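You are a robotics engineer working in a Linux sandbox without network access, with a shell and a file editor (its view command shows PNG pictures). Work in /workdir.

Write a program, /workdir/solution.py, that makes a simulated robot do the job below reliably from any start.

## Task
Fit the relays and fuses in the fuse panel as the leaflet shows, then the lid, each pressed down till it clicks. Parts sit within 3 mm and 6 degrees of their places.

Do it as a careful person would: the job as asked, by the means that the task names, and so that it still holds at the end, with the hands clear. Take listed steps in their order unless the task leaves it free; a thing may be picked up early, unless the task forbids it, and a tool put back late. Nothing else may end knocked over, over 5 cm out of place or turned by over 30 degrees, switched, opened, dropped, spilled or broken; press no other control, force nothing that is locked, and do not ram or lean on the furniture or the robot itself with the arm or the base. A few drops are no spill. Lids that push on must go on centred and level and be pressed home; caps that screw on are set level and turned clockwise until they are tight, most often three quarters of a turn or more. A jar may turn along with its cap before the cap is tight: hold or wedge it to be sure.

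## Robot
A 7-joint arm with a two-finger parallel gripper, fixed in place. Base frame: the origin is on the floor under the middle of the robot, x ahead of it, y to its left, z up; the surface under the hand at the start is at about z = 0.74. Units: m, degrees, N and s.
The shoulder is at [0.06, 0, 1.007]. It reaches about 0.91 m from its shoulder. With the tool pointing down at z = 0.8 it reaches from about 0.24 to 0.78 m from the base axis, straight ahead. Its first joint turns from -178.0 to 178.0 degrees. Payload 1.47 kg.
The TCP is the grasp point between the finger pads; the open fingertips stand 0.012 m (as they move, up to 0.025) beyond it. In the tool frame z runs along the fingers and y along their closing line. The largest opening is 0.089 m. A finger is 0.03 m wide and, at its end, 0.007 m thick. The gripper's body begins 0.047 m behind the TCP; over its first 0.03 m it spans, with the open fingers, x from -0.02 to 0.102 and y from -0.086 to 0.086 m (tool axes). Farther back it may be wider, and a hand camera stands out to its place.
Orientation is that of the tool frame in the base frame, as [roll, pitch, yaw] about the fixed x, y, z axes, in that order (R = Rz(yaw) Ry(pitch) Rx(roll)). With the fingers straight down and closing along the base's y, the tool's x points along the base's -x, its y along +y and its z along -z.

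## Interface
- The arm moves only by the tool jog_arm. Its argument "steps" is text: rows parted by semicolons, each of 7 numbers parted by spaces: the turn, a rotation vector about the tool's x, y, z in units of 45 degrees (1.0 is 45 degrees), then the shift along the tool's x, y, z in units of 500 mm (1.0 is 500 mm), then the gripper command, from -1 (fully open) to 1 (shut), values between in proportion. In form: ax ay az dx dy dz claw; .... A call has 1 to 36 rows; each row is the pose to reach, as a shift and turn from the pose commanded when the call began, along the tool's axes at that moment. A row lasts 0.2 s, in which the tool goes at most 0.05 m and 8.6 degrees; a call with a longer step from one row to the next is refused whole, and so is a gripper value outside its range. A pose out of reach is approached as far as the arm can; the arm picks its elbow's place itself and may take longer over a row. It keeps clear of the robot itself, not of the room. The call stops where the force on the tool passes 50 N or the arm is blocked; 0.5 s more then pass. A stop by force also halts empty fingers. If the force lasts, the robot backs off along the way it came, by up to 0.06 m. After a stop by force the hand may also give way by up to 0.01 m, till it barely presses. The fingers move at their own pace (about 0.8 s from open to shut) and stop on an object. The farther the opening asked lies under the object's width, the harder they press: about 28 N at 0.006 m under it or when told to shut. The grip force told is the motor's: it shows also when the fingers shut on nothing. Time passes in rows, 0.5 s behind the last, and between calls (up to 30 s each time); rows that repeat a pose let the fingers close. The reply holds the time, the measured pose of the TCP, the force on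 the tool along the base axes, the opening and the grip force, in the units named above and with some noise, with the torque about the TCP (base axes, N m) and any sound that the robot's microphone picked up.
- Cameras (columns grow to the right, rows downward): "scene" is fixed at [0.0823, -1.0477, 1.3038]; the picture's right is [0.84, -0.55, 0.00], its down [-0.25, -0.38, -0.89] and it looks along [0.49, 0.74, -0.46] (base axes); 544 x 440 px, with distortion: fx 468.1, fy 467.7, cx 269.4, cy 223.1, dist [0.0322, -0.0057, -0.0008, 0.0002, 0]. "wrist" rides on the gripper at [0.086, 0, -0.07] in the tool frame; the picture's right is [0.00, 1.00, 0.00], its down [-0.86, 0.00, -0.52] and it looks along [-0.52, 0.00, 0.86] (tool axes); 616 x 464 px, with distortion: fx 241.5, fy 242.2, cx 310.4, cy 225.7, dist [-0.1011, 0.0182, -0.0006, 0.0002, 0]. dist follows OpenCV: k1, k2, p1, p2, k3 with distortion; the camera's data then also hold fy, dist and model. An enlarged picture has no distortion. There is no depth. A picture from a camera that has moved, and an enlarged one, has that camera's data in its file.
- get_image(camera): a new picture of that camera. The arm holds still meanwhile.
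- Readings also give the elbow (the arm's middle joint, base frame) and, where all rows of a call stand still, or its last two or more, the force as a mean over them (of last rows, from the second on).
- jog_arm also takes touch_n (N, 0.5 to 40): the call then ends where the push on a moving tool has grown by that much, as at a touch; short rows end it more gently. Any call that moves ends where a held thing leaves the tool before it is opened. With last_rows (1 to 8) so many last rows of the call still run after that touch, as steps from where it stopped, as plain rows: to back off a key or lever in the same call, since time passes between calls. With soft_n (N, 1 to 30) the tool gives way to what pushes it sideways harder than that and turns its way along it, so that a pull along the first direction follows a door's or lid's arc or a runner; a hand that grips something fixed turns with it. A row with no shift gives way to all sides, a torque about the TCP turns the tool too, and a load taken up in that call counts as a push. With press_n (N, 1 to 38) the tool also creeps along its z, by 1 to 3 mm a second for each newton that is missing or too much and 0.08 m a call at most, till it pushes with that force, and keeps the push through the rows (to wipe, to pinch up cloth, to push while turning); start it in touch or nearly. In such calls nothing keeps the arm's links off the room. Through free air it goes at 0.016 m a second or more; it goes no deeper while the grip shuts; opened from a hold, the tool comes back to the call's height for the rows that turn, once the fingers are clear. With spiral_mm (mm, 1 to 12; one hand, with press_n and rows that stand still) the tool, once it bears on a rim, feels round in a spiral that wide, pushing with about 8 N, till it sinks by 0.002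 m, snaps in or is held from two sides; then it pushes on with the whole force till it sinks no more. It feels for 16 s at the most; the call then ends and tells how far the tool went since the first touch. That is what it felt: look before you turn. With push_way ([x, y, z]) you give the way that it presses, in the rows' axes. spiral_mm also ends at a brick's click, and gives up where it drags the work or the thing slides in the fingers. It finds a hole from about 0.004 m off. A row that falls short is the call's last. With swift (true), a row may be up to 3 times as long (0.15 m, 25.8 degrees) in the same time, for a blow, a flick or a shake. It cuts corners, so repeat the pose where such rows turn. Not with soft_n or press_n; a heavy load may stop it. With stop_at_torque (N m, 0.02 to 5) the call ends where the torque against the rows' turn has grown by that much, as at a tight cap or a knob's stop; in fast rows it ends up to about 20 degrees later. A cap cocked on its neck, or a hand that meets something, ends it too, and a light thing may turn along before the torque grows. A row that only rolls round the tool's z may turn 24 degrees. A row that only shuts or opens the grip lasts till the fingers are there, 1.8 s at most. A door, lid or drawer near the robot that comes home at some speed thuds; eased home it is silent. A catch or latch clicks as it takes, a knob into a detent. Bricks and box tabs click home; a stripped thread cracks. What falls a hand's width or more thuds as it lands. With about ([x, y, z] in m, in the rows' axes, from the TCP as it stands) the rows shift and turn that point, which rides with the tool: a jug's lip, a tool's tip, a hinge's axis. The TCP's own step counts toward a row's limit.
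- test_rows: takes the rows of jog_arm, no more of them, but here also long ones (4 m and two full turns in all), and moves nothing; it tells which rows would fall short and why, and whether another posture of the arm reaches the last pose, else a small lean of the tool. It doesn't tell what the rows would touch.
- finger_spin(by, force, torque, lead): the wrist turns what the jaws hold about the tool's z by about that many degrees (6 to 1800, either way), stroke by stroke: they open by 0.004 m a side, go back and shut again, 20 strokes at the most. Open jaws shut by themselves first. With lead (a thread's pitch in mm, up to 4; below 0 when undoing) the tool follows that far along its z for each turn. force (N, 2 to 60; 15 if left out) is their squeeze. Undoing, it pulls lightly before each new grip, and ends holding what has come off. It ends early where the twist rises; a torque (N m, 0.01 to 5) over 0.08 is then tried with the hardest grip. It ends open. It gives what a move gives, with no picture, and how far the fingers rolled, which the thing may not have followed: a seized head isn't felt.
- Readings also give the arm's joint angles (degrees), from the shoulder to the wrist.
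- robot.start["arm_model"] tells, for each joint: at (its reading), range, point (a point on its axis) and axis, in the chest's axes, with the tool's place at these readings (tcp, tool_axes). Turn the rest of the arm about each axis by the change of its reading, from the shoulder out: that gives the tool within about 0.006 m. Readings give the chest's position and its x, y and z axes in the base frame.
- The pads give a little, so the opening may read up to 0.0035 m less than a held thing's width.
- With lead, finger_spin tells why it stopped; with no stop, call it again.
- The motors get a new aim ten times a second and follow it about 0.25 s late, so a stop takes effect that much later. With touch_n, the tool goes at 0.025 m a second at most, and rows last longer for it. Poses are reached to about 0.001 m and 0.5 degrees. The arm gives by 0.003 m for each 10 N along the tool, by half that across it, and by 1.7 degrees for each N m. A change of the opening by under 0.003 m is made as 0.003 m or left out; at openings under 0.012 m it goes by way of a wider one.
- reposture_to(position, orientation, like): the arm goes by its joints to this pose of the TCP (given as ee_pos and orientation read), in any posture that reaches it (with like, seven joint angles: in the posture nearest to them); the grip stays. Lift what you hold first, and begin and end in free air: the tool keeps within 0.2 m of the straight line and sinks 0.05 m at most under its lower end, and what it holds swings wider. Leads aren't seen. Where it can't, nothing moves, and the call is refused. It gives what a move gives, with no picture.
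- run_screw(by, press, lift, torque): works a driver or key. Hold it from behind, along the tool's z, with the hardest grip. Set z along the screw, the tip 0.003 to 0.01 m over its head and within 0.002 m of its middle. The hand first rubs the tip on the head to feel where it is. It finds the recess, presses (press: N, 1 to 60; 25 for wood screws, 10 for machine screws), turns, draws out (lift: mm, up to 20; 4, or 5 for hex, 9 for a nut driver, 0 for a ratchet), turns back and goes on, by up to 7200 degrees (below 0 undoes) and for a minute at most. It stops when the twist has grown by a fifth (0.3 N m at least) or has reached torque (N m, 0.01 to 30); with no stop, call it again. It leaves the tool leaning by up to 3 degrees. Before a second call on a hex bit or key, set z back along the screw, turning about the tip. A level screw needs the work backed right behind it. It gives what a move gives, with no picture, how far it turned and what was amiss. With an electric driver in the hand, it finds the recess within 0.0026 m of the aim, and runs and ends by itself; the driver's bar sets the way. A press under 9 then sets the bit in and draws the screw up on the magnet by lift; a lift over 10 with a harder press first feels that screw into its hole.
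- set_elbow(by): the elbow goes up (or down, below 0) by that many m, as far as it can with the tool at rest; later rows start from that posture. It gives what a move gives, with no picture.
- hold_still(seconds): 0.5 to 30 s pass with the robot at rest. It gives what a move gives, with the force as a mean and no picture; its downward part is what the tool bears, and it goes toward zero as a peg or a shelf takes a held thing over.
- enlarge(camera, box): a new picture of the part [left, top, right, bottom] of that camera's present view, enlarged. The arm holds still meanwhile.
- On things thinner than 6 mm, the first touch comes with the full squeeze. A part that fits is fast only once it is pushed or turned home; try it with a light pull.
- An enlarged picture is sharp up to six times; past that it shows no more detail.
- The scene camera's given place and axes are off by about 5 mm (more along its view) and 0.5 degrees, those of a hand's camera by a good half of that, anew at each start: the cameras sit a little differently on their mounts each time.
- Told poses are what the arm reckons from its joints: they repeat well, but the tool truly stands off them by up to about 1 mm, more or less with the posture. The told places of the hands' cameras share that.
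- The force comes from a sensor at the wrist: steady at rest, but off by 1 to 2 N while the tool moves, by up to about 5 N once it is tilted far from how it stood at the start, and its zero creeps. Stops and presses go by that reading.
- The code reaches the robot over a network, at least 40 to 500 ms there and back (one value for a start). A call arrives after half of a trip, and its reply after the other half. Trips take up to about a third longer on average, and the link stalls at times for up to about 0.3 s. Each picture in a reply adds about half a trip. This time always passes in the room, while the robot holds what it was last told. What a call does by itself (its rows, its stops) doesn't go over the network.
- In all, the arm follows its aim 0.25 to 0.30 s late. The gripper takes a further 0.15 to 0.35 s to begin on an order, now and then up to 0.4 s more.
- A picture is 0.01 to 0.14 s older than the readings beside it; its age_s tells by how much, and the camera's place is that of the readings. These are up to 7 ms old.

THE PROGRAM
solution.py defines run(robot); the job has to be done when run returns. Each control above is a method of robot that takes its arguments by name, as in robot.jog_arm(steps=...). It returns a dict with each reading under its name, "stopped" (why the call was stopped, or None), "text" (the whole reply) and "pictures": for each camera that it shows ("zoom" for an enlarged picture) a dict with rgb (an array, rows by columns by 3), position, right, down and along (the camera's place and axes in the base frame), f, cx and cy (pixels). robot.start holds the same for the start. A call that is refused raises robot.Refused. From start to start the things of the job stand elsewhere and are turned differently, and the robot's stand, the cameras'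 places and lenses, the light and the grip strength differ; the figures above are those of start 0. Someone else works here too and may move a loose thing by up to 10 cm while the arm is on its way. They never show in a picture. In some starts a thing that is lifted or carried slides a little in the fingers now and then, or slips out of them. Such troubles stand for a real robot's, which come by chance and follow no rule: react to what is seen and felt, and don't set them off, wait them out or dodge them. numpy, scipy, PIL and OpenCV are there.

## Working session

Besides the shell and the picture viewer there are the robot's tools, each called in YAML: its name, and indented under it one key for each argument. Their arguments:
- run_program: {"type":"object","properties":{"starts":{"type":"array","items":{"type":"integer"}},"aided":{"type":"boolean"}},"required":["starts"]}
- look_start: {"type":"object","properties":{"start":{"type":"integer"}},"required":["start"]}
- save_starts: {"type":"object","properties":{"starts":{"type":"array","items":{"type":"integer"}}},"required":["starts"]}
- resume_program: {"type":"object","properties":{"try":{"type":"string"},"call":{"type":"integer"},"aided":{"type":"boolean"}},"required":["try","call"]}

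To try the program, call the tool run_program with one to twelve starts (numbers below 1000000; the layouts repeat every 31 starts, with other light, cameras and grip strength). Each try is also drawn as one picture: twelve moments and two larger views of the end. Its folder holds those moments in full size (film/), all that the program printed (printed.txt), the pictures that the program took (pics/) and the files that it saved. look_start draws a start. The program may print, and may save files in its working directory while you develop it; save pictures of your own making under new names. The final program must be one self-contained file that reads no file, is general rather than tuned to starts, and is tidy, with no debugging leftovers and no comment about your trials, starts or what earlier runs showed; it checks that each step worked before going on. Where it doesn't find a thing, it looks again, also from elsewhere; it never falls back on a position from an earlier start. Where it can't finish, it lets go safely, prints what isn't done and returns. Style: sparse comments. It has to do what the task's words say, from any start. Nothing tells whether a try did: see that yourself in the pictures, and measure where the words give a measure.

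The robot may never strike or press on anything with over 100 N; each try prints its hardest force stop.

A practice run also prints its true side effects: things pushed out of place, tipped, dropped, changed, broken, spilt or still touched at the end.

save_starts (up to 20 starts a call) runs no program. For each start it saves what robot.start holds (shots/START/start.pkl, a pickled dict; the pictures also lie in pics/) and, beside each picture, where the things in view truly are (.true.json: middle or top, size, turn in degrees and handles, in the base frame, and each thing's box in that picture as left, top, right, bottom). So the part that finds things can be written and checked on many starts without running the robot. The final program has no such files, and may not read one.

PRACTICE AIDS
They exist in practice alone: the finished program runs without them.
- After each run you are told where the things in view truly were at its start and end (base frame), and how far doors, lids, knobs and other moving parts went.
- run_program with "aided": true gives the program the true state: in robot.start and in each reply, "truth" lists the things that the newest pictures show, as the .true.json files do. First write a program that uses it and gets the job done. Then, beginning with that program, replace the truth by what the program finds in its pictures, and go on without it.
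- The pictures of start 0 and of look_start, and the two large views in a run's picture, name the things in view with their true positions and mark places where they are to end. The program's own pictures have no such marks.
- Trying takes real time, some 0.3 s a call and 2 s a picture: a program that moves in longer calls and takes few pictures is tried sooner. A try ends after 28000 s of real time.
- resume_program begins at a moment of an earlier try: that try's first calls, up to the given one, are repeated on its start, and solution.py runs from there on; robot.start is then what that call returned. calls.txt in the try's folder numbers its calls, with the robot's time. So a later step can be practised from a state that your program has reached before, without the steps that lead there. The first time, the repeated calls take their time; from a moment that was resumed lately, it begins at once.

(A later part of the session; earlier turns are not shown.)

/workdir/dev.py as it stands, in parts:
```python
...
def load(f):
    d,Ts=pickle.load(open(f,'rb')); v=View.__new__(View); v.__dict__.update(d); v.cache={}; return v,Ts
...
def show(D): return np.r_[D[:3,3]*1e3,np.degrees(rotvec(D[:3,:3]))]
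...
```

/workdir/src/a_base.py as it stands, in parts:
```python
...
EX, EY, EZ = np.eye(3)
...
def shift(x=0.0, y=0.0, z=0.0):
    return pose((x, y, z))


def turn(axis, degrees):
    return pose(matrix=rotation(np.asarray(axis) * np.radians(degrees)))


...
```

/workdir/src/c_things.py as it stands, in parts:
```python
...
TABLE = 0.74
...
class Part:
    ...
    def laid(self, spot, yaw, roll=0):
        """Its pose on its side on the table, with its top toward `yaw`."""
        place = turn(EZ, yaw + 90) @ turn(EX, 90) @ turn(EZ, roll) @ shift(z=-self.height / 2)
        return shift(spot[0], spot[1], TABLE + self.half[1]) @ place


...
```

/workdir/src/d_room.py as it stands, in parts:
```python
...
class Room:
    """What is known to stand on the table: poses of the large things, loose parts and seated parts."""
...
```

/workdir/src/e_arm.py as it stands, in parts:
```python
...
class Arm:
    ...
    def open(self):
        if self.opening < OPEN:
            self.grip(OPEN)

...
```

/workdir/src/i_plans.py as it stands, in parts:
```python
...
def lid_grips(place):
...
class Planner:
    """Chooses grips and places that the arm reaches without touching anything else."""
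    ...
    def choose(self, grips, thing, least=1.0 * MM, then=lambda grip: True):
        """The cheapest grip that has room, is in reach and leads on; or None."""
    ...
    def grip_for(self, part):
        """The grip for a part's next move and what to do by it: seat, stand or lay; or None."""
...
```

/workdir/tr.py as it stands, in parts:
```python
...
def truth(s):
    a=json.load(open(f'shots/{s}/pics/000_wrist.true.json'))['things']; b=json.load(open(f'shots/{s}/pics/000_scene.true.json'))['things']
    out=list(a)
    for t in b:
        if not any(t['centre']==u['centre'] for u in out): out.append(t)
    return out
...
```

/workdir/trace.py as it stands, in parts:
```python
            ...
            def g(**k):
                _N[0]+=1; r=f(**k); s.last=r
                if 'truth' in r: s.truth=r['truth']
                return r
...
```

```bash
cd /workdir && cat src/f_finding.py src/g_parts.py
```

```text
# ----------------------------------------------------------------- finding

def screens_of(rows, margin=0.0):
    """Boxes as things that hide what lies behind them."""
    return [(pose(row[:3], row[6:].reshape(3, 3).T), Block(*np.outer(row[3:6] / MM + margin, (-1, 1)), step=500))
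            for row in rows]


class Plan:
    """A view laid flat on a level plane: rows run along x, columns along y."""

    CELL = 3 * MM

    def __init__(self, view, height):
        x, y = np.arange(0.15, 1.0, self.CELL), np.arange(-0.9, 0.9, self.CELL)
        self.points = np.stack(np.broadcast_arrays(x[:, None], y[None], height), -1)
        self.eye = view.camera[:3, 3]
        seen = apply(inverse(view.camera), self.points)
        pixels = view.pixels(seen)
        self.valid = view.inside(pixels, 2) & (seen[..., 2] > 0.55 * np.linalg.norm(seen, axis=2))
        self.valid &= ~self.covered(view.screens, 4)
        self.log = np.log(view.colours(pixels) + 8)

    def covered(self, screens, margin):
        """Which cells show these things, or lie within so many cells of that."""
        out = np.zeros(self.valid.shape, bool)
        rays = self.points[self.valid] - self.eye
        points = self.eye + rays * (TABLE - self.eye[2]) / rays[:, 2:]
        for place, solid in screens:
            back = inverse(place)
            out[self.valid] |= solid.blocks(apply(back, self.eye), apply(back, points))
        return cv2.dilate(out.astype(np.uint8), np.ones((2 * margin + 1,) * 2)) > 0

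    def match(self, tone, layers, yaws, count):
        """The poses at which a pattern, given as (x range, y range, value) in mm, agrees best with the plan."""
        image = self.log @ np.array(tone)
        image = np.where(self.valid, image, np.median(image[self.valid])).astype(np.float32)
        half = int(max(np.hypot(np.abs(x).max(), np.abs(y).max()) for x, y, _ in layers) * MM / self.CELL) + 1
        ticks = np.arange(-half, half + 1) * self.CELL / MM
        grid = np.stack(np.broadcast_arrays(ticks[:, None], ticks[None], 0), -1)
        best, turns = np.full(image.shape, -np.inf), np.zeros(image.shape)
        for yaw in yaws:
            u, v, _ = np.moveaxis(apply(turn(EZ, -yaw), grid), -1, 0)
            pattern, used = np.zeros(u.shape, np.float32), np.zeros(u.shape, np.float32)
            for x, y, value in layers:
                inside = (u > x[0]) & (u < x[1]) & (v > y[0]) & (v < y[1])
                pattern[inside], used[inside] = value, 1
            pattern = (pattern - pattern.sum() / used.sum()) * used
            used /= used.sum()
            spread = np.sqrt(np.maximum(cv2.filter2D(image ** 2, -1, used) - cv2.filter2D(image, -1, used) ** 2, 0))
            score = cv2.filter2D(image, -1, pattern * used) / (spread + 0.05) / np.sqrt((pattern ** 2 * used).sum())
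            turns[score > best] = yaw
            best = np.maximum(best, score)
        return [pose(self.points[at]) @ turn(EZ, turns[at])
                for _, at in peaks(best * self.valid, 0.03 / self.CELL, 0.3)[:count]]


def peaks(image, apart, least):
    """Local maxima with their indices, the highest first."""
    size = 2 * int(apart / 2) + 1
    image = image.astype(np.float32)
    tops = np.argwhere((image >= cv2.dilate(image, np.ones((size, size)))) & (image > least))
    found = []
    for at in sorted(map(tuple, tops), key=lambda at: -image[at]):
        if all(np.hypot(at[0] - b[0], at[1] - b[1]) > apart for _, b in found):
            found.append((float(image[at]), at))
    return found


def fit_level(view, shape, place, span=8, angles=(-3, 0, 3), height=0.001):
    """Fits a thing that stands level near a pose; gives the fit and the pose."""
    middle = place[:3, 3]
    guesses = [sweep(view, shape, about(middle, turn(EZ, a)) @ place, (EX, EY), span, max(span / 10, 1), 200)
               for a in angles]
    place = max(guesses, key=lambda g: g[0])[1]
    fit = Fit(lambda x: [(view, shape, about(middle, slide(x)) @ place)], (0.003, 0.003, 0.04, height))
    return fit, about(middle, slide(fit.x)) @ place


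def plain(x, y, value, margin=15):
    return [((-x - margin, x + margin), (-y - margin, y + margin), 0), ((-x, x), (-y, y), value)]


class Fixture:
    """How a large thing looks: a rough pattern of one tone at some height, and its edges."""

    def __init__(self, shape, pattern, tone, height, yaws, frames=(np.eye(4),), count=2, span=8):
        self.shape, self.pattern, self.tone, self.height = shape, pattern, tone, TABLE + height
        self.yaws, self.frames, self.count, self.span = yaws, frames, count, span

    def find(self, view, screens=()):
        """Fits, as (fit, pose), at the places where the pattern shows."""
        plan = Plan(view, self.height)
        plan.valid &= ~plan.covered(screens, 1)
        if plan.valid.sum() < 500:
            return []
        return [fit_level(view, self.shape, place @ frame, self.span)
                for place in plan.match(self.tone, self.pattern, self.yaws, self.count) for frame in self.frames]


GREY, WOOD = (0.33, 0.34, 0.33), (2, 0, -2)
FIXTURES = {
    "panel": Fixture(PANEL, plain(56, 110, -1) + [((x - 5, x + 5), (-105, 105), 0.6) for x in (-49.5, 3.5)],
                     GREY, DECK_HEIGHT, range(0, 360, 5)),
    "fuse rack": Fixture(FUSE_RACK, plain(60, 95, 1), WOOD, RACK_HEIGHT, range(0, 180, 5), (np.eye(4), HALF_TURN)),
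    "relay rack": Fixture(RELAY_RACK, plain(25, 145, 1), WOOD, RACK_HEIGHT, range(0, 180, 5)),
    "leaflet": Fixture(LEAFLET, [((-24, 21), (-250, 250), 0), ((0, 21), (-214, 214), 1)], GREY, 0,
                       range(-45, 46, 3), (turn(EY, -63),), span=20),
    "lid": Fixture(LID, plain(9, 32, -1), GREY, 68 * MM, range(0, 180, 6), (shift(z=-68 * MM),), count=4)}


def fit_free(view, shape, place):
    """Fits a level thing, allowing for a camera that is somewhat off."""
    place = fit_level(view, shape, place, 10, (-1.5, 0, 1.5), 0.004)[1]
    fit = Fit(lambda x: [(view, shape, place @ twist(x))], (0.003, 0.003, 0.004, 0.015, 0.015, 0.015))
    return fit, place @ twist(fit.x)


def calibrate(sightings):
    """The camera's true mount and the panel's pose, from views of the panel and its fitted poses."""
    marks = np.array([(x, y, 0) for x in (-45, 35) for y in (-90, 0, 90)]) * MM
    first = sightings[0][1]
    start = pose((*first[:2, 3], TABLE + DECK_HEIGHT)) @ turn(EZ, heading(first[:3, 0]))
    spread = np.array([0.004] * 3 + [0.01] * 3 + [0.02, 0.02, 0.05, 0.0003])

    def misses(x):
        out = [x]
        x = x * spread
        for view, place in sightings:
            seen = apply(inverse(view.camera) @ place, marks)
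            model = apply(inverse(view.told @ twist(x)) @ start @ slide(x[6:]), marks)
            out.append((model[:, :2] * seen[:, 2:] / model[:, 2:] - seen[:, :2]).ravel() / (0.6 * MM))
        return np.concatenate(out)

    best = least_squares(misses, np.zeros(10))
    trace("calibrate rms", 0.6 * np.sqrt(np.mean(best.fun[10:] ** 2)))  # DEV
    return twist(best.x * spread), start @ slide((best.x * spread)[6:])


# ------------------------------------------------------------- loose parts

def local_median(image, known, size):
    """The median round each cell, with unknown cells filled in from the known ones."""
    weight = known.astype(np.float32)[..., None]
    blurred = cv2.GaussianBlur(np.dstack([image * weight, weight]), (0, 0), size / 2)
    filled = np.where(known[..., None], image, blurred[..., :3] / (blurred[..., 3:] + 1e-9))
    return cv2.medianBlur(np.clip((filled - 2) * 70, 0, 255).astype(np.uint8), size) / 70 + 2


def oddness(view, room):
    """How much each spot of the table and the racks differs from its surroundings, and how well it is seen."""
    plan = Plan(view, TABLE + RACK_HEIGHT)
    known = plan.valid & ~plan.covered(screens_of(room.large_boxes(), 2), 1)
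    change = plan.log - local_median(plan.log, known, 31)
    for name in {"fuse rack", "relay rack"} & set(room.things):
        x, y, _ = np.abs(np.moveaxis(apply(inverse(room.things[name]), plan.points), -1, 0)) / MM
        top = (x < RANGES[name][0][0][1] - 3) & (y < RANGES[name][0][1][1] - 3) & plan.valid
        top &= ~plan.covered(screens_of(room.large_boxes(name)), 1)
        if top.any():
            change[top] = (cv2.medianBlur(plan.log, 3) - np.median(plan.log[top], axis=0))[top]
            known |= top
    light = change.mean(2)
    odd = np.minimum(np.abs(light) + 1.5 * np.linalg.norm(change - light[..., None], axis=2), 0.5)
    seen = cv2.GaussianBlur(known.astype(np.float32), (0, 0), 2.7)
    return cv2.GaussianBlur((odd * known).astype(np.float32), (0, 0), 2.7), seen, plan.points


def spots_to_see(views, room, least=0.07):
    """Places where something small seems to lie, as (score, point), the plainest first."""
    odd, seen, points = zip(*(oddness(view, room) for view in views))
    score = sum(odd) / (sum(seen) + 0.25)
    clutter = cv2.medianBlur(np.clip(score * 400, 0, 255).astype(np.uint8), 41) / 400
    score -= 1.5 * clutter
    radius = np.linalg.norm(points[0][..., :2], axis=2)
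    x, y, _ = np.abs(np.moveaxis(apply(inverse(room.things["panel"]), points[0]), -1, 0))
    score *= (radius > 0.25) * (radius < 0.95) * np.where((x < 0.34) & (y < 0.64), 1, 0.5)
    return [(value, points[0][at]) for value, at in peaks(score, 0.024 / Plan.CELL, least)]


def rest_poses(part, spot, room):
    """The ways a part can rest near a spot, as (pose, how far to search in mm)."""
    level, rolls = TABLE, (0,) if part.fuse else (0, 90)
    found = []
    for name, seats in (("fuse rack", RACK_SLOTS), ("relay rack", RACK_PAIRS)):
        rack = room.things[name]
        if part.fuse == (name == "fuse rack"):
            found += [(rack @ seat, 3) for seat in seats if np.linalg.norm((rack @ seat)[:2, 3] - spot[:2]) < 0.03]
        (_, x), (_, y), _ = RANGES[name][0]
        if np.all(np.abs(apply(inverse(rack), spot)[:2]) < np.array([x, y]) * MM):
            level += RACK_HEIGHT
    found += [(shift(z=level - TABLE) @ part.laid(spot, yaw, roll), 15) for yaw in range(0, 360, 10) for roll in rolls]
    stances = [shift(z=part.height) @ turn(EX, 180)]
    if not part.fuse:
        stances.append(shift(z=part.blade))
    elif level > TABLE:
        stances.append(np.eye(4))
    found += [(shift(*spot[:2], level) @ turn(EZ, yaw) @ stance, 15) for yaw in range(0, 180, 10) for stance in stances]
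    return found


def fit_part(view, part, place, tilt=0.004):
    """Fits a part near a pose; `tilt` is how far it may be off level."""
    middle = apply(place, (0, 0, part.height / 2))
    spread = (0.002, 0.002, 0.0003 + 0.02 * tilt, tilt, tilt, 0.08)
    fit = Fit(lambda x: [(view, part.shape, about(middle, twist(x)) @ place)], spread, (2.0, 1.3, 0.8, 0.5, 0.4))
    return fit, about(middle, twist(fit.x)) @ place


def likely_poses(view, part, poses):
    """Fits at the best of these poses, as (fit, pose); those with a short search are always tried."""
    guesses = [(*sweep(view, part.shape, place, (EX, EY), span, 1.5, 70), span) for place, span in poses]
    guesses.sort(key=lambda g: -g[0])
    return [fit_part(view, part, place) for rank, (_, place, span) in enumerate(guesses) if rank < 4 or span < 10]


def body_colours(view, part, low, high):
    """The colours on those faces of a part that the camera sees, between two heights in mm."""
    a, b = 0.7 * part.half
    eye = apply(inverse(part.place), view.camera[:3, 3])
    ticks = np.linspace(-1, 1, 7)
    u, z = (v.ravel() for v in np.meshgrid(ticks, np.linspace(low, high, 7) * MM))
    if abs(eye[0]) / part.half[0] > abs(eye[1]) / part.half[1]:
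        points = np.c_[0 * u + np.sign(eye[0]) * part.half[0], b * u, z]
    else:
        points = np.c_[a * u, 0 * u + np.sign(eye[1]) * part.half[1], z]
    return view.colours(view.project(apply(part.place, points))) + 2


def kind_of(view, part, grey):
    """The kind that a fitted shape has by its colours, and whether they suit that shape."""
    body, base = body_colours(view, part, 9, 19), body_colours(view, part, 1.5, 4.5)
    tint = np.median(body, axis=0) / grey
    hue = np.degrees(np.arctan2(3 ** 0.5 * (tint[1] - tint[2]), 2 * tint[0] - tint[1] - tint[2]))
    colour = min(HUES, key=lambda name: abs(wrap(hue - HUES[name])))
    saturation = np.ptp(tint) / tint.max()
    ring = view.colours(view.project([part.middle + apply(turn(EZ, a), 0.036 * EX) for a in range(0, 360, 6)]))
    light = np.median(body.mean(1)) / np.sqrt(np.median(ring.mean(1)) * grey.mean())
    shine = np.percentile(body.mean(1), 80) / np.median(base.mean(1))
    view.features = hue % 360, saturation, light, shine  # DEV
    if part.fuse:
        return (colour, saturation > 0.2) if colour in FUSES else ("blue", False)
    if part.kind == "flasher":
        return "flasher", saturation < 0.35 and shine > 1.35
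    if saturation > 0.3:
        return "purple", colour == "purple"
    return "white" if light > 1.0 else "black", shine < 1.5


def identify(view, spot, room, grey, expected=None):
    """The part that lies near a spot and its fit, or None."""
    found = []
    for family in ("fuse", "relay", "flasher"):
        blank = Part(family, None)
        poses = rest_poses(blank, spot, room)
        if expected is not None and expected.fuse == blank.fuse:
            poses.append((expected.place, 6))
        for fit, blank.place in likely_poses(view, blank, poses):
            kind, suits = kind_of(view, blank, grey)
            part = Part(kind, blank.place)
            fit, part.place = fit_part(view, part, part.place)
            on_edge = abs(part.place[2, 0]) > 0.7
            fit.features = view.features  # DEV
            found.append((fit.evidence - 30 * (not suits) - 6 * on_edge, fit, part))
    found.sort(key=lambda f: -f[0])
    view.found = [(round(s), p.kind, round(f.support, 2), round(p.place[2, 2]), np.round(f.features, 2)) for s, f, p in found]  # DEV
    score, fit, part = found[0]
    return (part, fit) if score > 15 and fit.support > 0.6 else None
```

```bash
cd /workdir && cat src/h_eyes.py src/j_hands.py
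```

```text
# ----------------------------------------------------------------- looking

OUTLOOKS = [[(0.6, 0), (0.6, -25), (0.6, -50), (0.6, 22), (0.6, 44)],
            [(0.5, 55), (0.5, 33), (0.5, 11), (0.5, -12), (0.5, -37), (0.5, -62)],
            [(0.7, -45), (0.7, -30), (0.66, -10), (0.66, 10), (0.7, 32)]]


class Eyes:
    """Finds the things of the job with the wrist camera."""

    def __init__(self, arm, room):
        self.arm, self.room = arm, room
        self.grey = np.ones(3)
        self.rounds = 0

    def overviews(self):
        """Pictures of the whole table, each time from other places."""
        arm, views = self.arm, []
        arm.open()
        for radius, bearing in OUTLOOKS[self.rounds % len(OUTLOOKS)]:
            try:
                arm.travel(aimed(apply(turn(EZ, bearing), (radius, 0, TABLE)), 0.42, bearing, 33))
            except Failed:
                continue
            views.append(arm.look())
            keep("over", views[-1])  # DEV
        self.rounds += 1
        return views

    def go_over(self, point, distance=0.22, without=None, turned=0):
        """Brings the camera to where it has a free, slightly slanting view of a point."""
        arm = self.arm
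        arm.open()
        obstacles = self.room.boxes()
        screens = screens_of(self.room.large_boxes(without))
        rim = point + np.array([(x, y, 0) for x in (-0.018, 0.018) for y in (-0.018, 0.018)])
        options = []
        for lean, swing in itertools.product((4, 14, 24, 38, 50, -8, -18), range(-120, 121, 30)):
            tool = aimed(point, distance, heading(point) + swing, lean, 10)
            hidden = sum(solid.blocks(*(apply(inverse(place), p) for p in ((tool @ CAMERA)[:3, 3], rim))).sum()
                         for place, solid in screens)
            options.append((abs(lean - 4) + 0.15 * abs(swing - turned) + 15 * hidden, arm.lifted(tool)))
        for _, tool in sorted(options, key=lambda option: option[0]):
            if clearance(tool, OPEN, obstacles) > 0.01 and arm.posture(tool, obstacles, 10) is not None:
                return arm.travel(tool)
        raise Failed("there is no place to look from")

    def close_up(self, point, radius, distance=0.22, without=None, turned=0):
        self.go_over(point, distance, without, turned)
        view = self.arm.zoom(point, radius)
        view.screens += screens_of(self.room.large_boxes(without), -1)
        return view

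    def confirm(self, name, place, turned=0):
        """Looks closely at a large thing; tells whether it is there."""
        fixture = FIXTURES[name]
        middle = np.r_[place[:2, 3], fixture.height]
        view = self.close_up(middle, 0.15, 0.27, name, turned)
        fit, place = fit_level(view, fixture.shape, place, height=0.0003)
        trace("confirm", name, fit.support, fit.evidence, show(place))  # DEV
        keep("confirm", view, (name.upper().replace(" ", "_"), place))  # DEV
        if fit.support > 0.6 and fit.evidence > 30:
            self.room.things[name] = place
            return True
        return False

    def candidates(self, name, views):
        """Where a large thing may stand, the likeliest place first."""
        screens = screens_of(self.room.large_boxes(name), 4)
        fits = sorted((f for view in views for f in FIXTURES[name].find(view, screens)), key=lambda f: -f[0].evidence)
        places = []
        for fit, place in fits:
            if fit.support > 0.45 and all(np.dot(gap(place, other), (200, 0.1)) > 2 for other in places):
                places.append(place)
        return places[:4]

    def calibrate(self, place):
        """Finds the camera's mount from several views of the panel; tells whether the panel is there."""
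        arm, sightings = self.arm, []
        for yaw, lean, distance in ((0, 33, 0.42), (90, 30, 0.24), (0, 10, 0.2), (-90, 0, 0.2), (-150, 0, 0.22)):
            try:
                arm.travel(aimed(place[:3, 3], distance, yaw, lean))
            except Failed:
                continue
            view = arm.zoom(place[:3, 3], 0.12)
            fit, seen = fit_free(view, PANEL, place)
            trace("cal", fit.support, fit.seen)  # DEV
            keep("cal", view, ("PANEL", seen))  # DEV
            if fit.support > 0.7:
                sightings.append((view, seen))
            elif not sightings:
                break
        if len(sightings) >= 3:
            arm.mount, self.room.things["panel"] = calibrate(sightings)
            trace("mount", show(arm.mount), "panel", show(self.room.things["panel"]))  # DEV
        return len(sightings) >= 3

    def find_things(self, names):
        """Finds large things; gives the last overviews."""
        things = self.room.things
        for name in names:
            things.pop(name, None)
        for _ in OUTLOOKS:
            views = self.overviews()
            for name in [name for name in names if name not in things]:
                for view in views:
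                    view.mount = self.arm.mount
                for place in self.candidates(name, views):
                    if name == "leaflet":
                        things[name] = place
                    if name in things or (self.calibrate(place) if name == "panel" else self.confirm(name, place)):
                        break
                if "panel" in names and name == "panel" and name not in things:
                    break
            if all(name in things for name in names):
                return views
        raise Failed("not found: " + ", ".join(name for name in names if name not in things))

    def balance(self, views):
        """Takes the table's colour for grey."""
        plans = [Plan(view, TABLE) for view in views]
        screens = screens_of(self.room.large_boxes())
        cells = [plan.log[plan.valid & ~plan.covered(screens, 3) & (np.abs(plan.points[..., 1]) < 0.5)] for plan in plans]
        self.grey = np.exp(np.median(np.concatenate(cells), axis=0)) - 6

    def examine(self, spot, expected=None, turned=0):
        """The part at a spot, from a close look; or None."""
        view = self.close_up(spot, 0.05, turned=turned)
        view.screens += [(part.place, part.shape[0]) for part in self.room.seated]
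        found = identify(view, spot, self.room, self.grey, expected)
        trace("examine", spot * 1e3, found and show(found[0].place), [f[:4] for f in view.found[:3]], view.found[0][4])  # DEV
        keep("examine", view, *([(found[0].kind, found[0].place)] if found else []), spot=spot, grey=self.grey, things=dict(self.room.things))  # DEV
        return found and found[0]

    def missing(self):
        """The kinds of parts whose places are not known."""
        kinds = [kind for kind, _ in STEPS]
        for part in self.room.parts + self.room.seated:
            if part.kind in kinds:
                kinds.remove(part.kind)
        return kinds

    def find_parts(self, views):
        """Looks closely at each spot that stands out in these overviews, till no part is missing."""
        room = self.room
        spots = [spot for _, spot in spots_to_see(views, room)]

        def near(part, spot, distance):
            return np.linalg.norm(part.middle[:2] - spot[:2]) < distance

        room.parts = [part for part in room.parts if any(near(part, spot, 0.022) for spot in spots)]
        for spot in spots[:32]:
            if not self.missing():
                break
            if any(near(part, spot, 0.022) for part in room.parts):
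                continue
            try:
                part = self.examine(spot)
            except Failed:
                continue
            if part and not any(near(other, part.middle, 0.012) for other in room.parts):
                room.parts.append(part)

    def survey(self):
        views = self.find_things(("leaflet", "panel", "fuse rack", "relay rack", "lid"))
        self.balance(views)
        self.find_parts(views)


# ---------------------------------------------------------------- handling

PINCH = 8 * MM
TILT = -23.0
NUDGES = np.array([(0, 0), (0, 0), (0, 1.2), (0, -1.2), (1.6, 0), (-1.6, 0), (0, 2.4), (0, -2.4),
                   (1.6, 1.2), (-1.6, -1.2), (1.6, -1.2), (-1.6, 1.2)]) * MM


class Grip:
    """Where the tool goes to take a part, how wide the part is there, and how far the fingers open."""

    def __init__(self, tool, span, opening, floor=None):
        self.tool, self.span, self.opening, self.floor = tool, span, opening, floor


def corner_grip(corner, yaw, lean, span, opening):
    """A grip whose lowest fingertip edge stands at `corner`, on the table or the lid."""
    tool = tool_down(corner, yaw, lean) @ shift(15 * MM if lean > 0 else -15 * MM, 0, -fingertip(span))
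    return Grip(tool, span, opening, corner[2])


def centred_grip(spot, yaw, lean, span, opening):
    """A grip whose pads close on what lies on a spot."""
    share = 1 - abs(lean) / 45
    back = 15 * MM * share * abs(share) * (1 if lean > 0 else -1)
    return corner_grip(spot - back * turn(EZ, yaw)[:3, 0], yaw, lean, span, opening)


def clamped(part, held):
    """A part's pose in the tool frame once the pads have squared and centred it."""
    axis = held[:3, np.abs(held[1, :3]).argmax()]
    middle = apply(held, (0, 0, part.height / 2))
    square = pose(matrix=rotation(np.cross(axis * np.sign(axis[1]), EY)))
    return shift(y=-middle[1]) @ about(middle, square) @ held


class Hands:
    """The steps that take, stand and seat one part."""

    def __init__(self, arm, room):
        self.arm, self.room = arm, room
        self.held = None

    def hold(self, part, held):
        self.held = held
        self.arm.load = held, part.ranges

    def take(self, part, grip):
        arm = self.arm
        if abs(arm.opening - grip.opening) > MM:
            arm.grip(grip.opening)
        if grip.floor is None:
            arm.travel(grip.tool, part)
            arm.settle(grip.tool)
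        else:
            arm.travel(shift(z=4 * MM) @ grip.tool, part)
            arm.feel((0, 0, -8 * MM))
            arm.rise(fingertip(grip.span) - fingertip(grip.opening) + 0.4 * MM)
        arm.grip(grip.span - PINCH)
        trace("took", part.kind, arm.width, show(inverse(grip.tool) @ arm.tool))  # DEV
        if abs(arm.width - grip.span) > 3.5 * MM:
            self.let_go(grip.opening)
            raise Failed(f"the {part.kind} part was not gripped")
        self.span = arm.width
        self.hold(part, clamped(part, inverse(arm.tool) @ part.place))
        self.room.parts.remove(part)
        arm.rise(16 * MM, 4 * MM)

    def let_go(self, opening):
        self.arm.grip(opening)
        self.held = self.arm.load = None
        self.arm.move(self.arm.lifted(shift(z=20 * MM) @ self.arm.tool), 0.015, rest=0)

    def release(self, part):
        part.place = self.arm.tool @ self.held
        self.let_go(self.span + 8 * MM)

    def inspect(self, part, radius=0.05):
        """A picture of the held part, from which its pose in the fingers is found anew."""
        arm = self.arm
        if arm.width < self.span - 3 * MM:
            raise Failed(f"the {part.kind} part has slipped out")
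        view = arm.zoom(apply(arm.tool @ self.held, (0, 0, 5 * MM)), radius)
        tool = view.told @ inverse(CAMERA)
        middle = apply(self.held, (0, 0, part.height / 2))

        def refine(held):
            fit = Fit(lambda x: [(view, part.shape, tool @ about(middle, twist(x)) @ held)],
                      (0.001, 0.001, 0.001, 0.01, 0.06, 0.01), reaches=(1.5, 1.0, 0.6, 0.4, 0.4))
            return fit, about(middle, twist(fit.x)) @ held

        guesses = sorted((sweep(view, part.shape, tool @ about(middle, turn(EY, angle)) @ self.held,
                                (tool[:3, 0], tool[:3, 2]), 7, 0.7) for angle in range(-18, 19, 3)), key=lambda g: -g[0])
        fits = [refine(self.held)] + [refine(inverse(tool) @ place) for _, place in guesses[:3]]
        fit, held = max(fits, key=lambda f: f[0].evidence + 4 * (f is fits[0]))
        trace("inspect", [(round(f.support, 2), round(f.evidence)) for f, _ in fits], show(inverse(self.held) @ held))  # DEV
        keep("inhand", view, (part.kind, tool @ held), prior=tool @ self.held)  # DEV
        if fit.support > 0.5:
            self.hold(part, held)
        view.screens += [(tool @ self.held, solid) for solid in part.shape]
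        return view

    def aim(self, part, seat, find_fixture, hover):
        """Brings the blades square over a seat; gives the seat as it is seen from here."""
        arm = self.arm
        for _ in range(3):
            fixture = find_fixture(self.inspect(part))
            goal = fixture @ seat @ shift(z=part.blade + hover) @ inverse(self.held)
            miss = inverse(fixture @ seat) @ arm.tool @ self.held @ shift(z=-part.blade)
            trace("aim miss", show(miss))  # DEV
            arm.settle(goal)
            if np.linalg.norm(miss[:2, 3]) < 1.5 * MM and gap(miss, np.eye(4))[1] < 3:
                break
        return fixture @ seat

    def enter(self, part, seat, find_fixture):
        """Lowers the blades into their slots; gives the seat's pose."""
        arm = self.arm
        for count, nudge in enumerate(NUDGES):
            if count < 2:
                place = self.aim(part, seat, find_fixture, 2.5 * MM)
            else:
                goal = place @ shift(*nudge, part.blade + 2 * MM) @ inverse(self.held)
                arm.settle(goal)
            arm.feel((0, 0, -(part.blade + 4 * MM)))
            height = (inverse(place) @ arm.tool @ self.held)[2, 3]
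            trace("enter", count, show(inverse(place) @ arm.tool @ self.held))  # DEV
            if height < part.blade - 3.5 * MM:
                return place
            arm.rise(2.5 * MM)
        raise Failed(f"the {part.kind} part does not go into its slots")

    def seen_rack(self, view):
        self.room.fuse_rack = refit(view, FUSE_RACK, self.room.fuse_rack)
        return self.room.fuse_rack

    def seen_panel(self, view):
        panel = self.room.panel
        view.screens += [(panel, rim) for rim in RIMS]
        view.screens += [(part.place, part.shape[0]) for part in self.room.seated]
        return refit(view, PANEL, panel)


def refit(view, shape, place):
    """A fixture's pose as this view shows it, if it shows enough."""
    fit = Fit(lambda x: [(view, shape, place @ slide(x))], (0.002, 0.002, 0.005, 0.0005))
    trace("refit", show(slide(fit.x)), fit.support, fit.seen)  # DEV
    keep("refit", view, ("PANEL" if shape is PANEL else "FUSE_RACK", place @ slide(fit.x)))  # DEV
    return place @ slide(fit.x) if fit.support > 0.5 and fit.seen > 25 else place
```

```bash
cd /workdir && cat build.py trace.py dev.py tr.py lg.sh t7.py; echo ------; cat ex3.py; echo -----; cat ex6.py; echo ----; cat ex8.py
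```

```text
import glob,sys
src=''.join(open(f).read() for f in sorted(glob.glob('src/[a-z]_*.py')))
if sys.argv[1]=='final': out=''.join(l for l in src.splitlines(True) if not l.rstrip().endswith('# DEV'))
else: out=open('trace.py').read()+src+'\n'+open(sys.argv[1]).read()
open('solution.py','w').write(out); compile(out,'solution.py','exec')
import os; os.environ["OPENBLAS_NUM_THREADS"]="1"
import pickle,time as _time
import numpy as np
np.set_printoptions(precision=2,suppress=True,linewidth=220)
_LOG=None; _N=[0,0]; KEEP=True
def trace(*a):
    global _LOG
    if _LOG is None: _LOG=open('log.txt','w')
    print(f'[{_N[0]}]',*[f'{x:.3g}' if isinstance(x,float) else x for x in a],file=_LOG,flush=True)
def trace_reply(a,r):
    extra=[x[:110] for x in a.text.split('\n') if x.split(':')[0] not in ('time','ee_pos','orientation','ft_force','moment','width','grip_force','joint angles','elbow','chest position','chest axes',"joints allow a turn about the tool's z of",'mean force')]
    extra=[x.replace('the force on the tool changed by as much as was asked; the commanded pose is now the present one','TOUCH') for x in extra if x]
    if _N[0]: trace('   ',np.round(a.tool[:3,3]*1e3,1),'F',a.force.round(1),'w',a.width,*extra)
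def counted(robot):
    class R:
        def __getattr__(s,n):
            f=getattr(robot,n)
            if n in('start','Refused'): return f
            def g(**k):
                _N[0]+=1; r=f(**k); s.last=r
                if 'truth' in r: s.truth=r['truth']
                return r
            return g
    return R()
def show(D): return np.r_[D[:3,3]*1e3,np.degrees(rotvec(D[:3,:3]))]
def keep(name,view,*items,**data):
    if not KEEP: return
    name=f'k{_N[0]:04d}_{name}'
    d=dict(view.__dict__); d['rgb']=view.rgb.astype(np.uint8); d['cache']={}; d['screens']=[(T,(np.c_[s.middle-s.half,s.middle+s.half]*1e3).tolist()) for T,s in view.screens]
    d['rgb']=cv2.imencode('.png',d['rgb'])[1]
    pickle.dump((d,items,data),open(name+'.pkl','wb'))
import os; os.environ["OPENBLAS_NUM_THREADS"]="1"
import pickle,cv2,numpy as np,glob

def P(run,n): return pickle.load(open(f'{glob.glob(f"runs/{run}*")[0]}/{n}.pkl','rb'))
def L(run,n): return cv2.cvtColor(list(P(run,n)['pictures'].values())[0]['rgb'],cv2.COLOR_RGB2BGR)
import glob as _g
for _f in sorted(_g.glob('/workdir/src/[a-y]_*.py')): exec(compile(open(_f).read(),_f,'exec'))
def V(run,n,mount=None): return View(list(P(run,n)['pictures'].values())[0],np.eye(4) if mount is None else mount)
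def draw(view,items,sc=1,img=None):
    im=cv2.cvtColor(view.rgb.astype(np.uint8),cv2.COLOR_RGB2BGR) if img is None else img
    if sc!=1: im=cv2.resize(im,None,fx=sc,fy=sc,interpolation=cv2.INTER_CUBIC)
    for shape,T in items:
        o=Outline(view,shape,T)
        for p in o.pixels: cv2.circle(im,tuple(np.round(((p+.5)*sc-.5)*16).astype(int)),14,(255,0,255),-1,cv2.LINE_AA,4)
    return im
def rect(view,T,xr,yr,z,res=0.2):
    xs=np.arange(xr[1],xr[0],-res); ys=np.arange(yr[1],yr[0],-res)
    G=np.stack(np.broadcast_arrays(xs[:,None],ys[None,:],z),-1)*MM
    return view.colours(view.project(apply(T,G)))
def tri(obs):
    A=[];b=[]
    for v,px in obs:
        c=v.camera[:3,3]; d=unit(v.on_plane([px],0.5)[0]-c); M=np.eye(3)-np.outer(d,d); A.append(M); b.append(M@c)
    return np.linalg.lstsq(np.vstack(A),np.concatenate(b),rcond=None)[0]
def load(f):
    d,Ts=pickle.load(open(f,'rb')); v=View.__new__(View); v.__dict__.update(d); v.cache={}; return v,Ts
np.set_printoptions(precision=2,suppress=True,linewidth=200)
def show(D): return np.r_[D[:3,3]*1e3,np.degrees(rotvec(D[:3,:3]))]
def bgr(v,gamma=1): return cv2.cvtColor(np.clip((v.rgb/255.)**gamma*255,0,255).astype(np.uint8),cv2.COLOR_RGB2BGR)
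def wire(v,im,T,ranges,col=(0,255,0)):
    c=np.array(list(itertools.product(*ranges)))*MM; p=v.project(apply(T,c))
    for i in range(8):
        for j in range(i):
            if bin(i^j).count('1')==1: cv2.line(im,tuple(np.round(p[i]).astype(int)),tuple(np.round(p[j]).astype(int)),col,1,cv2.LINE_AA)
M0=twist(np.r_[np.array([2.65,2.72,-1.75])*MM,np.radians([-.2,-.03,-.55])])
def crop(v,im,P,half,sc):
    c=((v.project(np.array(P))+.5)*sc).astype(int); h=half
    im=cv2.copyMakeBorder(im,h,h,h,h,cv2.BORDER_CONSTANT); return im[c[1]:c[1]+2*h,c[0]:c[0]+2*h]
def hits(v,S,T,im,sc):
    o=Outline(v,S,T); off,st=o.find_edges(v,.4)
    for p,d,s,k,n in zip(o.pixels,off,st,o.scale,o.across):
        ok=abs(d)/k<.25+.6/k
        col=(0,255,0) if ok and s>3 else (255,128,0) if s>3 else (0,0,255)
        cv2.circle(im,tuple(np.round(((p+.5)*sc-.5)*16).astype(int)),22,col,-1,cv2.LINE_AA,4)
    return im
def big(v,sc,g=.7): return cv2.resize(bgr(v,g),None,fx=sc,fy=sc,interpolation=cv2.INTER_CUBIC)
def trace(*a): pass
def keep(*a,**k): pass
def trace_reply(*a): pass
def K(run,pat):
    out=[]
    for f in sorted(glob.glob(f'runs/{run}{"" if "start" in run else "*"}/k*{pat}*.pkl')):
        d,items,data=pickle.load(open(f,'rb')); v=View.__new__(View); v.__dict__.update(d)
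        v.rgb=cv2.imdecode(d['rgb'],1).astype(np.float32); v.screens=[(T,Block(*r,step=50)) for T,r in d['screens']]; v.name=f; out.append((v,items,data))
    return out
def shape_of(n): return SHAPES[n] if n in SHAPES else globals()[n]
def over(v,items,sc=1,g=.7):
    im=big(v,sc,g)
    for n,T in items: hits(v,shape_of(n),T,im,sc)
    cv2.putText(im,v.name.split('/')[-1][1:-4],(3,14),0,.5,(255,255,255),1); return im
def sheet(ims,cols,out='v/a.png',w=None):
    h=max(i.shape[0] for i in ims); W=max(i.shape[1] for i in ims)
    ims=[cv2.copyMakeBorder(i,0,h-i.shape[0],0,W-i.shape[1],cv2.BORDER_CONSTANT) for i in ims]
    ims+= [0*ims[0]]*(-len(ims)%cols)
    im=np.vstack([np.hstack(ims[k:k+cols]) for k in range(0,len(ims),cols)])
    if w: im=cv2.resize(im,None,fx=w/im.shape[1],fy=w/im.shape[1],interpolation=cv2.INTER_AREA)
    cv2.imwrite(out,im)
import json,pickle,numpy as np
def truth(s):
    a=json.load(open(f'shots/{s}/pics/000_wrist.true.json'))['things']; b=json.load(open(f'shots/{s}/pics/000_scene.true.json'))['things']
    out=list(a)
    for t in b:
        if not any(t['centre']==u['centre'] for u in out): out.append(t)
    return out
if __name__=='__main__':
  for s in range(33):
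    d=pickle.load(open(f'shots/{s}/start.pkl','rb'))
    T=truth(s)
    print('==',s,len(T),d['ee_pos'],d['orientation'],d['joint angles'],'f',d['pictures']['wrist']['f'], d['pictures']['wrist']['rgb'].shape)
    print('  '+'; '.join(f"{t['name'].split()[0]}{'R' if 'relay' in t['name'] else ''} {t['centre'][0]:.2f},{t['centre'][1]:.2f}"+(f" z{t['centre'][2]} tilt{t['tilt']}" if abs(t['tilt']-90)>3 and 'lid' not in t['name'] else '')+(f" yaw{t['yaw']} z{t['foot_top_z']}" if 'lid' in t['name'] else '') for t in sorted(T,key=lambda t:t['name'][::-1])))
#!/bin/bash
# lg.sh RUN [from to]: log without reply lines, or reply lines in a call range
f=$(ls -d runs/$1* | head -1)/log.txt
if [ -z "$2" ]; then grep -v '^\[[0-9]*\]     \[' $f | sed 's/np.float64//g' | cut -c1-170
else awk -F'[][]' -v a=$2 -v b=$3 '$2>=a && $2<=b' $f | sed 's/np.float64//g; s/the force on the tool changed by.*/TOUCH/' | cut -c1-150; fi
from dev import *
from tr import truth
import time,os,sys
class Rb: pass
if not os.path.exists('panels.pkl'):
    Pn={}
    for s in range(31):
        d=pickle.load(open(f'shots/{s}/start.pkl','rb')); best=[]
        for cam in ('wrist','scene'):
            v=View(d['pictures'][cam],np.eye(4)); best+=FIXTURES['panel'].find(v)
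        f,T=max(best,key=lambda f:f[0].evidence); Pn[s]=T; print(s,round(f.support,2),show(T)[[0,1,5]],end='; ')
    pickle.dump(Pn,open('panels.pkl','wb'))
------
M0=twist(np.r_[np.array([2.65,2.72,-.2])*MM,np.radians([-.2,-.03,-.55])])
def look_part(a,part,yaw,lean=10):
    T=aimed(part.middle,.17,yaw,lean); a.travel(T); v=a.zoom(part.middle,.04)
    c=sorted((sweep(v,part.shape,about(part.middle,turn(EZ,t))@part.place@turn(EZ,r),[EX,EY],6,.7) for t in (-6,-3,0,3,6) for r in ((0,) if part.fuse or part.upright else (0,90))),key=lambda g:-g[0])
    T1=c[0][1]; m=part.middle
    f=Fit(lambda x:[(v,part.shape,about(m,slide(x))@T1)],[.002,.002,.05,.001],reaches=(1,.6,.4,.4)); part.place=about(m,slide(f.x))@T1
    trace('look',part.kind,f.support,f.evidence,part.middle*1e3,f.x*1e3,[int(s) for s,_ in c]); keep('look',v,(part.kind,part.place))
def run(robot):
    robot=counted(robot); room=Room(); a=Arm(robot,room); a.mount=M0; h=Hands(a,room)
    room.panel=pose((0.5801,-0.1015,0.775))@turn(EZ,-0.257)@shift(.023)
    room.fuse_rack=room.panel@shift(-.020,.270,-.019); room.relay_rack=room.panel@shift(-.074,-.320,-.019)
    todo=[('yellow',(0.4225,-0.079),144,.006,FUSE_SOCKETS[1]),('purple',(.366,-.405),149,.0055,RELAY_SOCKETS[3]),('black',(.441,-.176),None,.0055,RELAY_SOCKETS[0]),('flasher',(.564,-.617),65,.0055,RELAY_SOCKETS[4])]
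    for kind,xy,yaw,d,sock in todo:
      try:
        if yaw is None:
            t=[t for t in robot.start['truth'] if t['name'].startswith(kind) and abs(t['centre'][1]-xy[1])<.01][0]; yaw=t['yaw']%180; trace(t)
        part=Part(kind,None); best=[]
        T=aimed((*xy,.75),.17,heading(xy),10); a.travel(T); v=a.zoom((*xy,.75),.04)
        for y in (yaw,yaw+180):
            for r in ((0,) if part.fuse else (0,90)):
                best.append(sweep(v,part.shape,part.laid(np.array(xy)+d*np.array([np.cos(np.radians(y)),np.sin(np.radians(y))]),y,r),[EX,EY],5,.7))
        trace([int(s) for s,_ in best]); part.place=max(best,key=lambda g:g[0])[1]; room.parts.append(part)
        look_part(a,part,heading(xy))
        axis=part.place[:3,2]; span=2*part.half[0]
        g=corner_grip(part.place[:3,3]+axis*(.025 if part.fuse else .021),heading(axis),TILT,span,span+.014)
        trace('postures',len(a.kinematics.postures(g.tool)))
        h.take(part,g)
        seat=RACK_SLOTS[1] if part.fuse else shift(0,.05,0)
        seats=[seat@turn(EZ,k) for k in ((0,180) if part.fuse else (0,90,180,270))]
        seat=max(seats,key=lambda s:(room.fuse_rack@s@inverse(h.held))[1,2])
        a.travel(room.fuse_rack@seat@shift(z=part.blade+.006)@inverse(h.held))
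        if part.fuse: h.enter(part,seat,h.seen_rack)
        else:
            h.aim(part,seat,h.seen_rack,.003); a.feel((0,0,-.008)); trace('stood',show(inverse(room.fuse_rack@seat)@a.tool@h.held))
        h.release(part); room.parts.append(part)
        part.place=room.fuse_rack@seat@shift(z=0 if part.fuse else part.blade)
        yaw=max((heading(part.place[:3,1])+k for k in (0,180)),key=lambda y:np.cos(np.radians(y+60)))
        look_part(a,part,yaw,0)
        span=.026 if kind=='flasher' else 2*part.half[0]
        yaw=max((heading(part.place[:3,1])+k for k in (0,180)),key=lambda y:np.cos(np.radians(y+60)))
        g=Grip(tool_down(part.place[:3,3]+[0,0,.008+fingertip(span)],yaw),span,span+.012)
        h.take(part,g)
        seat=max((sock@turn(EZ,k) for k in (0,180)),key=lambda s:-(room.panel@s@inverse(h.held))[1,0])
        a.travel(room.panel@seat@shift(z=part.blade+.008)@inverse(h.held))
        place=h.enter(part,seat,h.seen_panel)
        for n in (10,20,30,38):
            c=a.clicks; a.follow([a.tool]*8,press_n=n); trace('press',n,show(inverse(place)@a.tool@h.held))
            if a.clicks>c: break
        h.release(part); part.place=place; room.seated.append(part)
        a.travel(aimed(part.middle,.15,yaw,-15)); v=a.zoom(part.middle,.05)
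        f=Fit(lambda x:[(v,part.shape,place@twist(x))],[.0005,.0005,.003,.03,.01,.01]); trace('seat',show(twist(f.x)),f.support); keep('seat',v,(kind,place@twist(f.x)))
      except Failed as e:
        trace('FAILED',e); print('failed',kind,e); return
-----
def run(robot):
    robot=counted(robot); robot.start['pictures']={'wrist':None}; room=Room(); a=Arm(robot,room); a.opening=.052
    a.grip(.075); a.rise(.04)
    T=tool_down((.603,-.1015,.875),-90); a.grip(0); a.move(T); a.feel((0,0,-.03),3); 
    trace(a.press(T[:2,3],42,0,np.zeros(3))); trace(a.press(T[:2,3],42,0,np.zeros(3))); a.rise(.06)
----
def run(robot):
    robot=counted(robot); room=Room(); a=Arm(robot,room); e=Eyes(a,room)
    e.survey()
    L=room.things['leaflet']; p=apply(L,(.04,-.1,0)); a.travel(aimed(p,.3,0,50)); keep('leaf',a.zoom(p,.07))
    pickle.dump((room.things,[(p.kind,p.place) for p in room.parts],a.mount,e.grey),open('room.pkl','wb')); print('missing',e.missing())
```

```bash
cd /workdir && mkdir -p old && mv src/j_hands.py old/ && python3 - <<'E'
from dev import *
from tr import truth
for t in truth(8)[:5]: print(t)
print([t['name'] for t in truth(8)])
Pn=pickle.load(open('panels.pkl','rb'))
for s in range(31): print(s,len(truth(s)),show(Pn[s])[[0,1,5]],end='; ')
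R=pickle.load(open('rooms14.pkl','rb'))
for k,v in R.items(): print(k,{n:show(T)[[0,1,5]] for n,T in v[1].items()})
E
cat shots/8/pics/000_scene.true.json | head -c 600; ls runs
```

```text
{'name': 'blue sixty amp fuse', 'centre': [0.783, 0.339, 0.744], 'size': [0.009, 0.029, 0.034], 'yaw': 62.0, 'tilt': 90, 'foot_top_z': [0.74, 0.749], 'box': [532, 295, 547, 306]}
{'name': 'yellow twenty amp fuse', 'centre': [0.692, 0.409, 0.744], 'size': [0.009, 0.029, 0.034], 'yaw': 138.0, 'tilt': 90, 'foot_top_z': [0.74, 0.749], 'box': [572, 269, 590, 283]}
{'name': 'orange forty amp fuse', 'centre': [0.456, 0.369, 0.744], 'size': [0.009, 0.029, 0.034], 'yaw': 107.0, 'tilt': 90, 'foot_top_z': [0.74, 0.749], 'box': [620, 181, 632, 197]}
{'name': 'green thirty amp fuse', 'centre': [0.748, 0.225, 0.744], 'size': [0.009, 0.029, 0.034], 'yaw': -59.0, 'tilt': 90, 'foot_top_z': [0.74, 0.749], 'box': [501, 287, 517, 299]}
{'name': 'yellow twenty amp fuse', 'centre': [0.642, 0.205, 0.744], 'size': [0.009, 0.029, 0.034], 'yaw': -69.0, 'tilt': 90, 'foot_top_z': [0.74, 0.749], 'box': [513, 256, 529, 269]}
['blue sixty amp fuse', 'yellow twenty amp fuse', 'orange forty amp fuse', 'green thirty amp fuse', 'yellow twenty amp fuse', 'red fifty amp fuse', 'green thirty amp fuse', 'yellow twenty amp fuse', 'orange forty amp fuse', 'black relay', 'white relay', 'black relay', 'purple relay', 'flasher relay', 'panel lid']
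0 15 [ 598.53 -104.42   -0.8 ]; 1 15 [603.74   0.13  -0.04]; 2 15 [641.71 -92.72  -0.75]; 3 15 [600.57  -1.02   0.13]; 4 15 [602.42  49.33  -0.03]; 5 15 [ 602.23 -231.08   -0.03]; 6 15 [603.51  60.3    0.13]; 7 15 [592.52 -30.58  -0.56]; 8 15 [600.39  36.54  -0.  ]; 9 15 [603.28  18.54  -0.95]; 10 15 [597.07 -98.91  -0.12]; 11 15 [601.59 -56.8    0.02]; 12 15 [602.74  58.51  -0.05]; 13 15 [604.37 150.21  -0.62]; 14 15 [655.22   0.84   0.51]; 15 15 [653.01  26.34   0.03]; 16 15 [600.52  -2.65  -0.2 ]; 17 15 [601.32 -49.61   0.06]; 18 15 [589.49  30.15  -0.03]; 19 15 [606.03  52.49  -0.42]; 20 15 [601.25 -62.02  -0.19]; 21 15 [625.62  56.11   0.49]; 22 15 [ 603.49 -241.87   -0.12]; 23 15 [604.5   -2.17  -0.42]; 24 15 [599.24  46.03   0.76]; 25 15 [604.86 -52.04  -0.27]; 26 15 [658.54 -63.94   0.6 ]; 27 15 [603.71  40.1   -0.27]; 28 15 [591.   -42.28   0.21]; 29 15 [601.58 -31.58   0.22]; 30 15 [602.77  -4.22   0.26]; 2 {'panel': array([654.8 , -99.28,   0.06]), 'fuse rack': array([635.34, 171.07,   0.06]), 'relay rack': array([ 580.8 , -419.11,    0.06]), 'leaflet': array([ 860.5 , -107.12,    1.43]), 'lid': array([ 729.87, -571.24,  131.82])}
7 {'panel': array([604.1 , -50.09,   0.06]), 'fuse rack': array([584.73, 221.53,  -0.03]), 'relay rack': array([ 529.29, -369.02,    0.19]), 'leaflet': array([814.59, -21.3 ,   3.66]), 'lid': array([ 698.19, -423.47,   63.1 ])}
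8 {'panel': array([605.61,  49.66,  -0.03]), 'fuse rack': array([586.23, 320.51,  -0.04]), 'relay rack': array([ 531.25, -269.89,   -0.03]), 'leaflet': array([826.82,  77.37,  -4.98]), 'lid': array([ 680.98, -257.97,   13.98])}
21 {'panel': array([604.69,  99.87,   0.1 ]), 'fuse rack': array([585.  , 370.28,   0.13]), 'relay rack': array([ 531.1 , -219.56,    0.13]), 'leaflet': array([818.91, 204.26,  -4.19]), 'lid': array([ 709.37, -364.03,   10.24])}
23 {'panel': array([604.69,  -0.38,  -0.29]), 'fuse rack': array([585.22, 270.61,  -0.29]), 'relay rack': array([ 530.17, -319.93,   -0.29]), 'leaflet': array([830.61, 100.83,  -4.29]), 'lid': array([ 650.09, -255.94,  160.02])}
24 {'panel': array([607.29,  51.06,   0.37]), 'fuse rack': array([587.56, 323.67,   0.54]), 'relay rack': array([ 533.62, -269.6 ,    0.44]), 'leaflet': array([838.53,  81.89,   0.44]), 'lid': array([ 346.77, -271.24,  179.56])}
{"time_s": 0.0, "things": [{"name": "blue sixty amp fuse", "centre": [0.783, 0.339, 0.744], "size": [0.009, 0.029, 0.034], "yaw": 62.0, "tilt": 90, "foot_top_z": [0.74, 0.749], "box": [129, 306, 154, 320]}, {"name": "yellow twenty amp fuse", "centre": [0.692, 0.409, 0.744], "size": [0.009, 0.029, 0.034], "yaw": 138.0, "tilt": 90, "foot_top_z": [0.74, 0.749], "box": [160, 332, 184, 349]}, {"name": "orange forty amp fuse", "centre": [0.456, 0.369, 0.744], "size": [0.009, 0.029, 0.034], "yaw": 107.0, "tilt": 90, "foot_top_z": [0.74, 0.749], "box": [309, 340, 329, 354]}, {"name": "green thirty amp002_start1
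004_start0
005_start0
006_start0
007_start0
008_start0
009_start0
010_start0
011_start0
012_start0
013_start0
014_start2
014_start21
014_start23
014_start24
014_start7
014_start8
015_start0
015_start21
015_start23
```

```bash
cd /workdir && cat > t8.py <<'E'
from dev import *
from tr import truth
import time,sys
from multiprocessing import Pool
class Rb: pass
Pn=pickle.load(open('panels.pkl','rb')); R=pickle.load(open('rooms14.pkl','rb'))
def room_of(s,flip=0):
    room=Room(); T=truth(s)
    x,y=Pn[s][:2,3]; y={9:0,15:.05,18:.05,26:-.05}.get(s,round(y/.05)*.05); x=.655 if x>.635 else .605
    P=R[s][1]['panel'] if s in R else shift(x,y,.775)
    room.things={'panel':P,'fuse rack':P@shift(-.0192,.2706,-.019),'relay rack':P@shift(-.0743,-.3198,-.019),'leaflet':R[s][1]['leaflet'] if s in R else P@shift(.215,0,-.035)@turn(EY,-63)}
    for t in T:
        k=t['name'].split()[0]; c=np.array(t['centre'])
        if k=='panel': room.things['lid']=shift(c[0],c[1],TABLE)@turn(EZ,t['yaw']+90); continue
        p=Part(k,None)
        if abs(t['tilt']-90)<30:
            yaw=t['yaw']+180*flip; d=.00625 if p.fuse else .0055
            p.place=p.laid(c+d*turn(EZ,yaw)[:3,0],yaw)
        else:
            p.place=shift(c[0],c[1],t['foot_top_z'][0]+p.blade)@turn(EZ,t['yaw']+(90 if p.fuse else 0))
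        room.parts.append(p)
    return room
def arm_of(s,room):
    rb=Rb(); rb.start=pickle.load(open(f'shots/{s}/start.pkl','rb')); return Arm(rb,room)
def job(a):
    s,flip=a; room=room_of(s,flip); arm=arm_of(s,room); pl=Planner(arm,room); out=[]
    for p in room.parts:
        t=time.time(); g=pl.grip_for(p); dt=time.time()-t
        out.append((p.kind,p.middle,g and g[1],dt,g and g[0]))
    t=time.time(); g=pl.choose(lid_grips(room.things['lid']),'lid'); out.append(('lid',room.things['lid'][:3,3],g and 'lid',time.time()-t,g))
    return s,flip,out
if __name__=='__main__':
    S=[int(a) for a in sys.argv[1:]] or range(31)
    with Pool(os.cpu_count()) as P_:
        for s,flip,out in P_.imap(job,[(s,f) for s in S for f in (0,1)]):
            print(s,flip,''.join((o[2] or '!')[0].upper() if o[2]!='stand' else '.' for o in out),'t%.1f max%.1f'%(sum(o[3] for o in out),max(o[3] for o in out)),[(o[0],(o[1][:2]*1e3).round().tolist()) for o in out if not o[2]])
E
nproc; time python3 t8.py 0 8 24
```

```text
2
0 0 LLLLLLLLL....LL t3.6 max0.9 []
0 1 LLLLLLLLL....LL t3.6 max0.9 []
8 0 LLLLLLLLLL.L..L t5.5 max1.1 []
8 1 LLLLLLLLLLL.L.L t5.8 max1.0 []
24 0 LLLLLLLLL...L.L t3.7 max0.9 []
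24 1 LLLLLLLLLL.L.LL t5.3 max0.9 []
real	0m15.267s
user	0m27.834s
sys	0m0.151s
```

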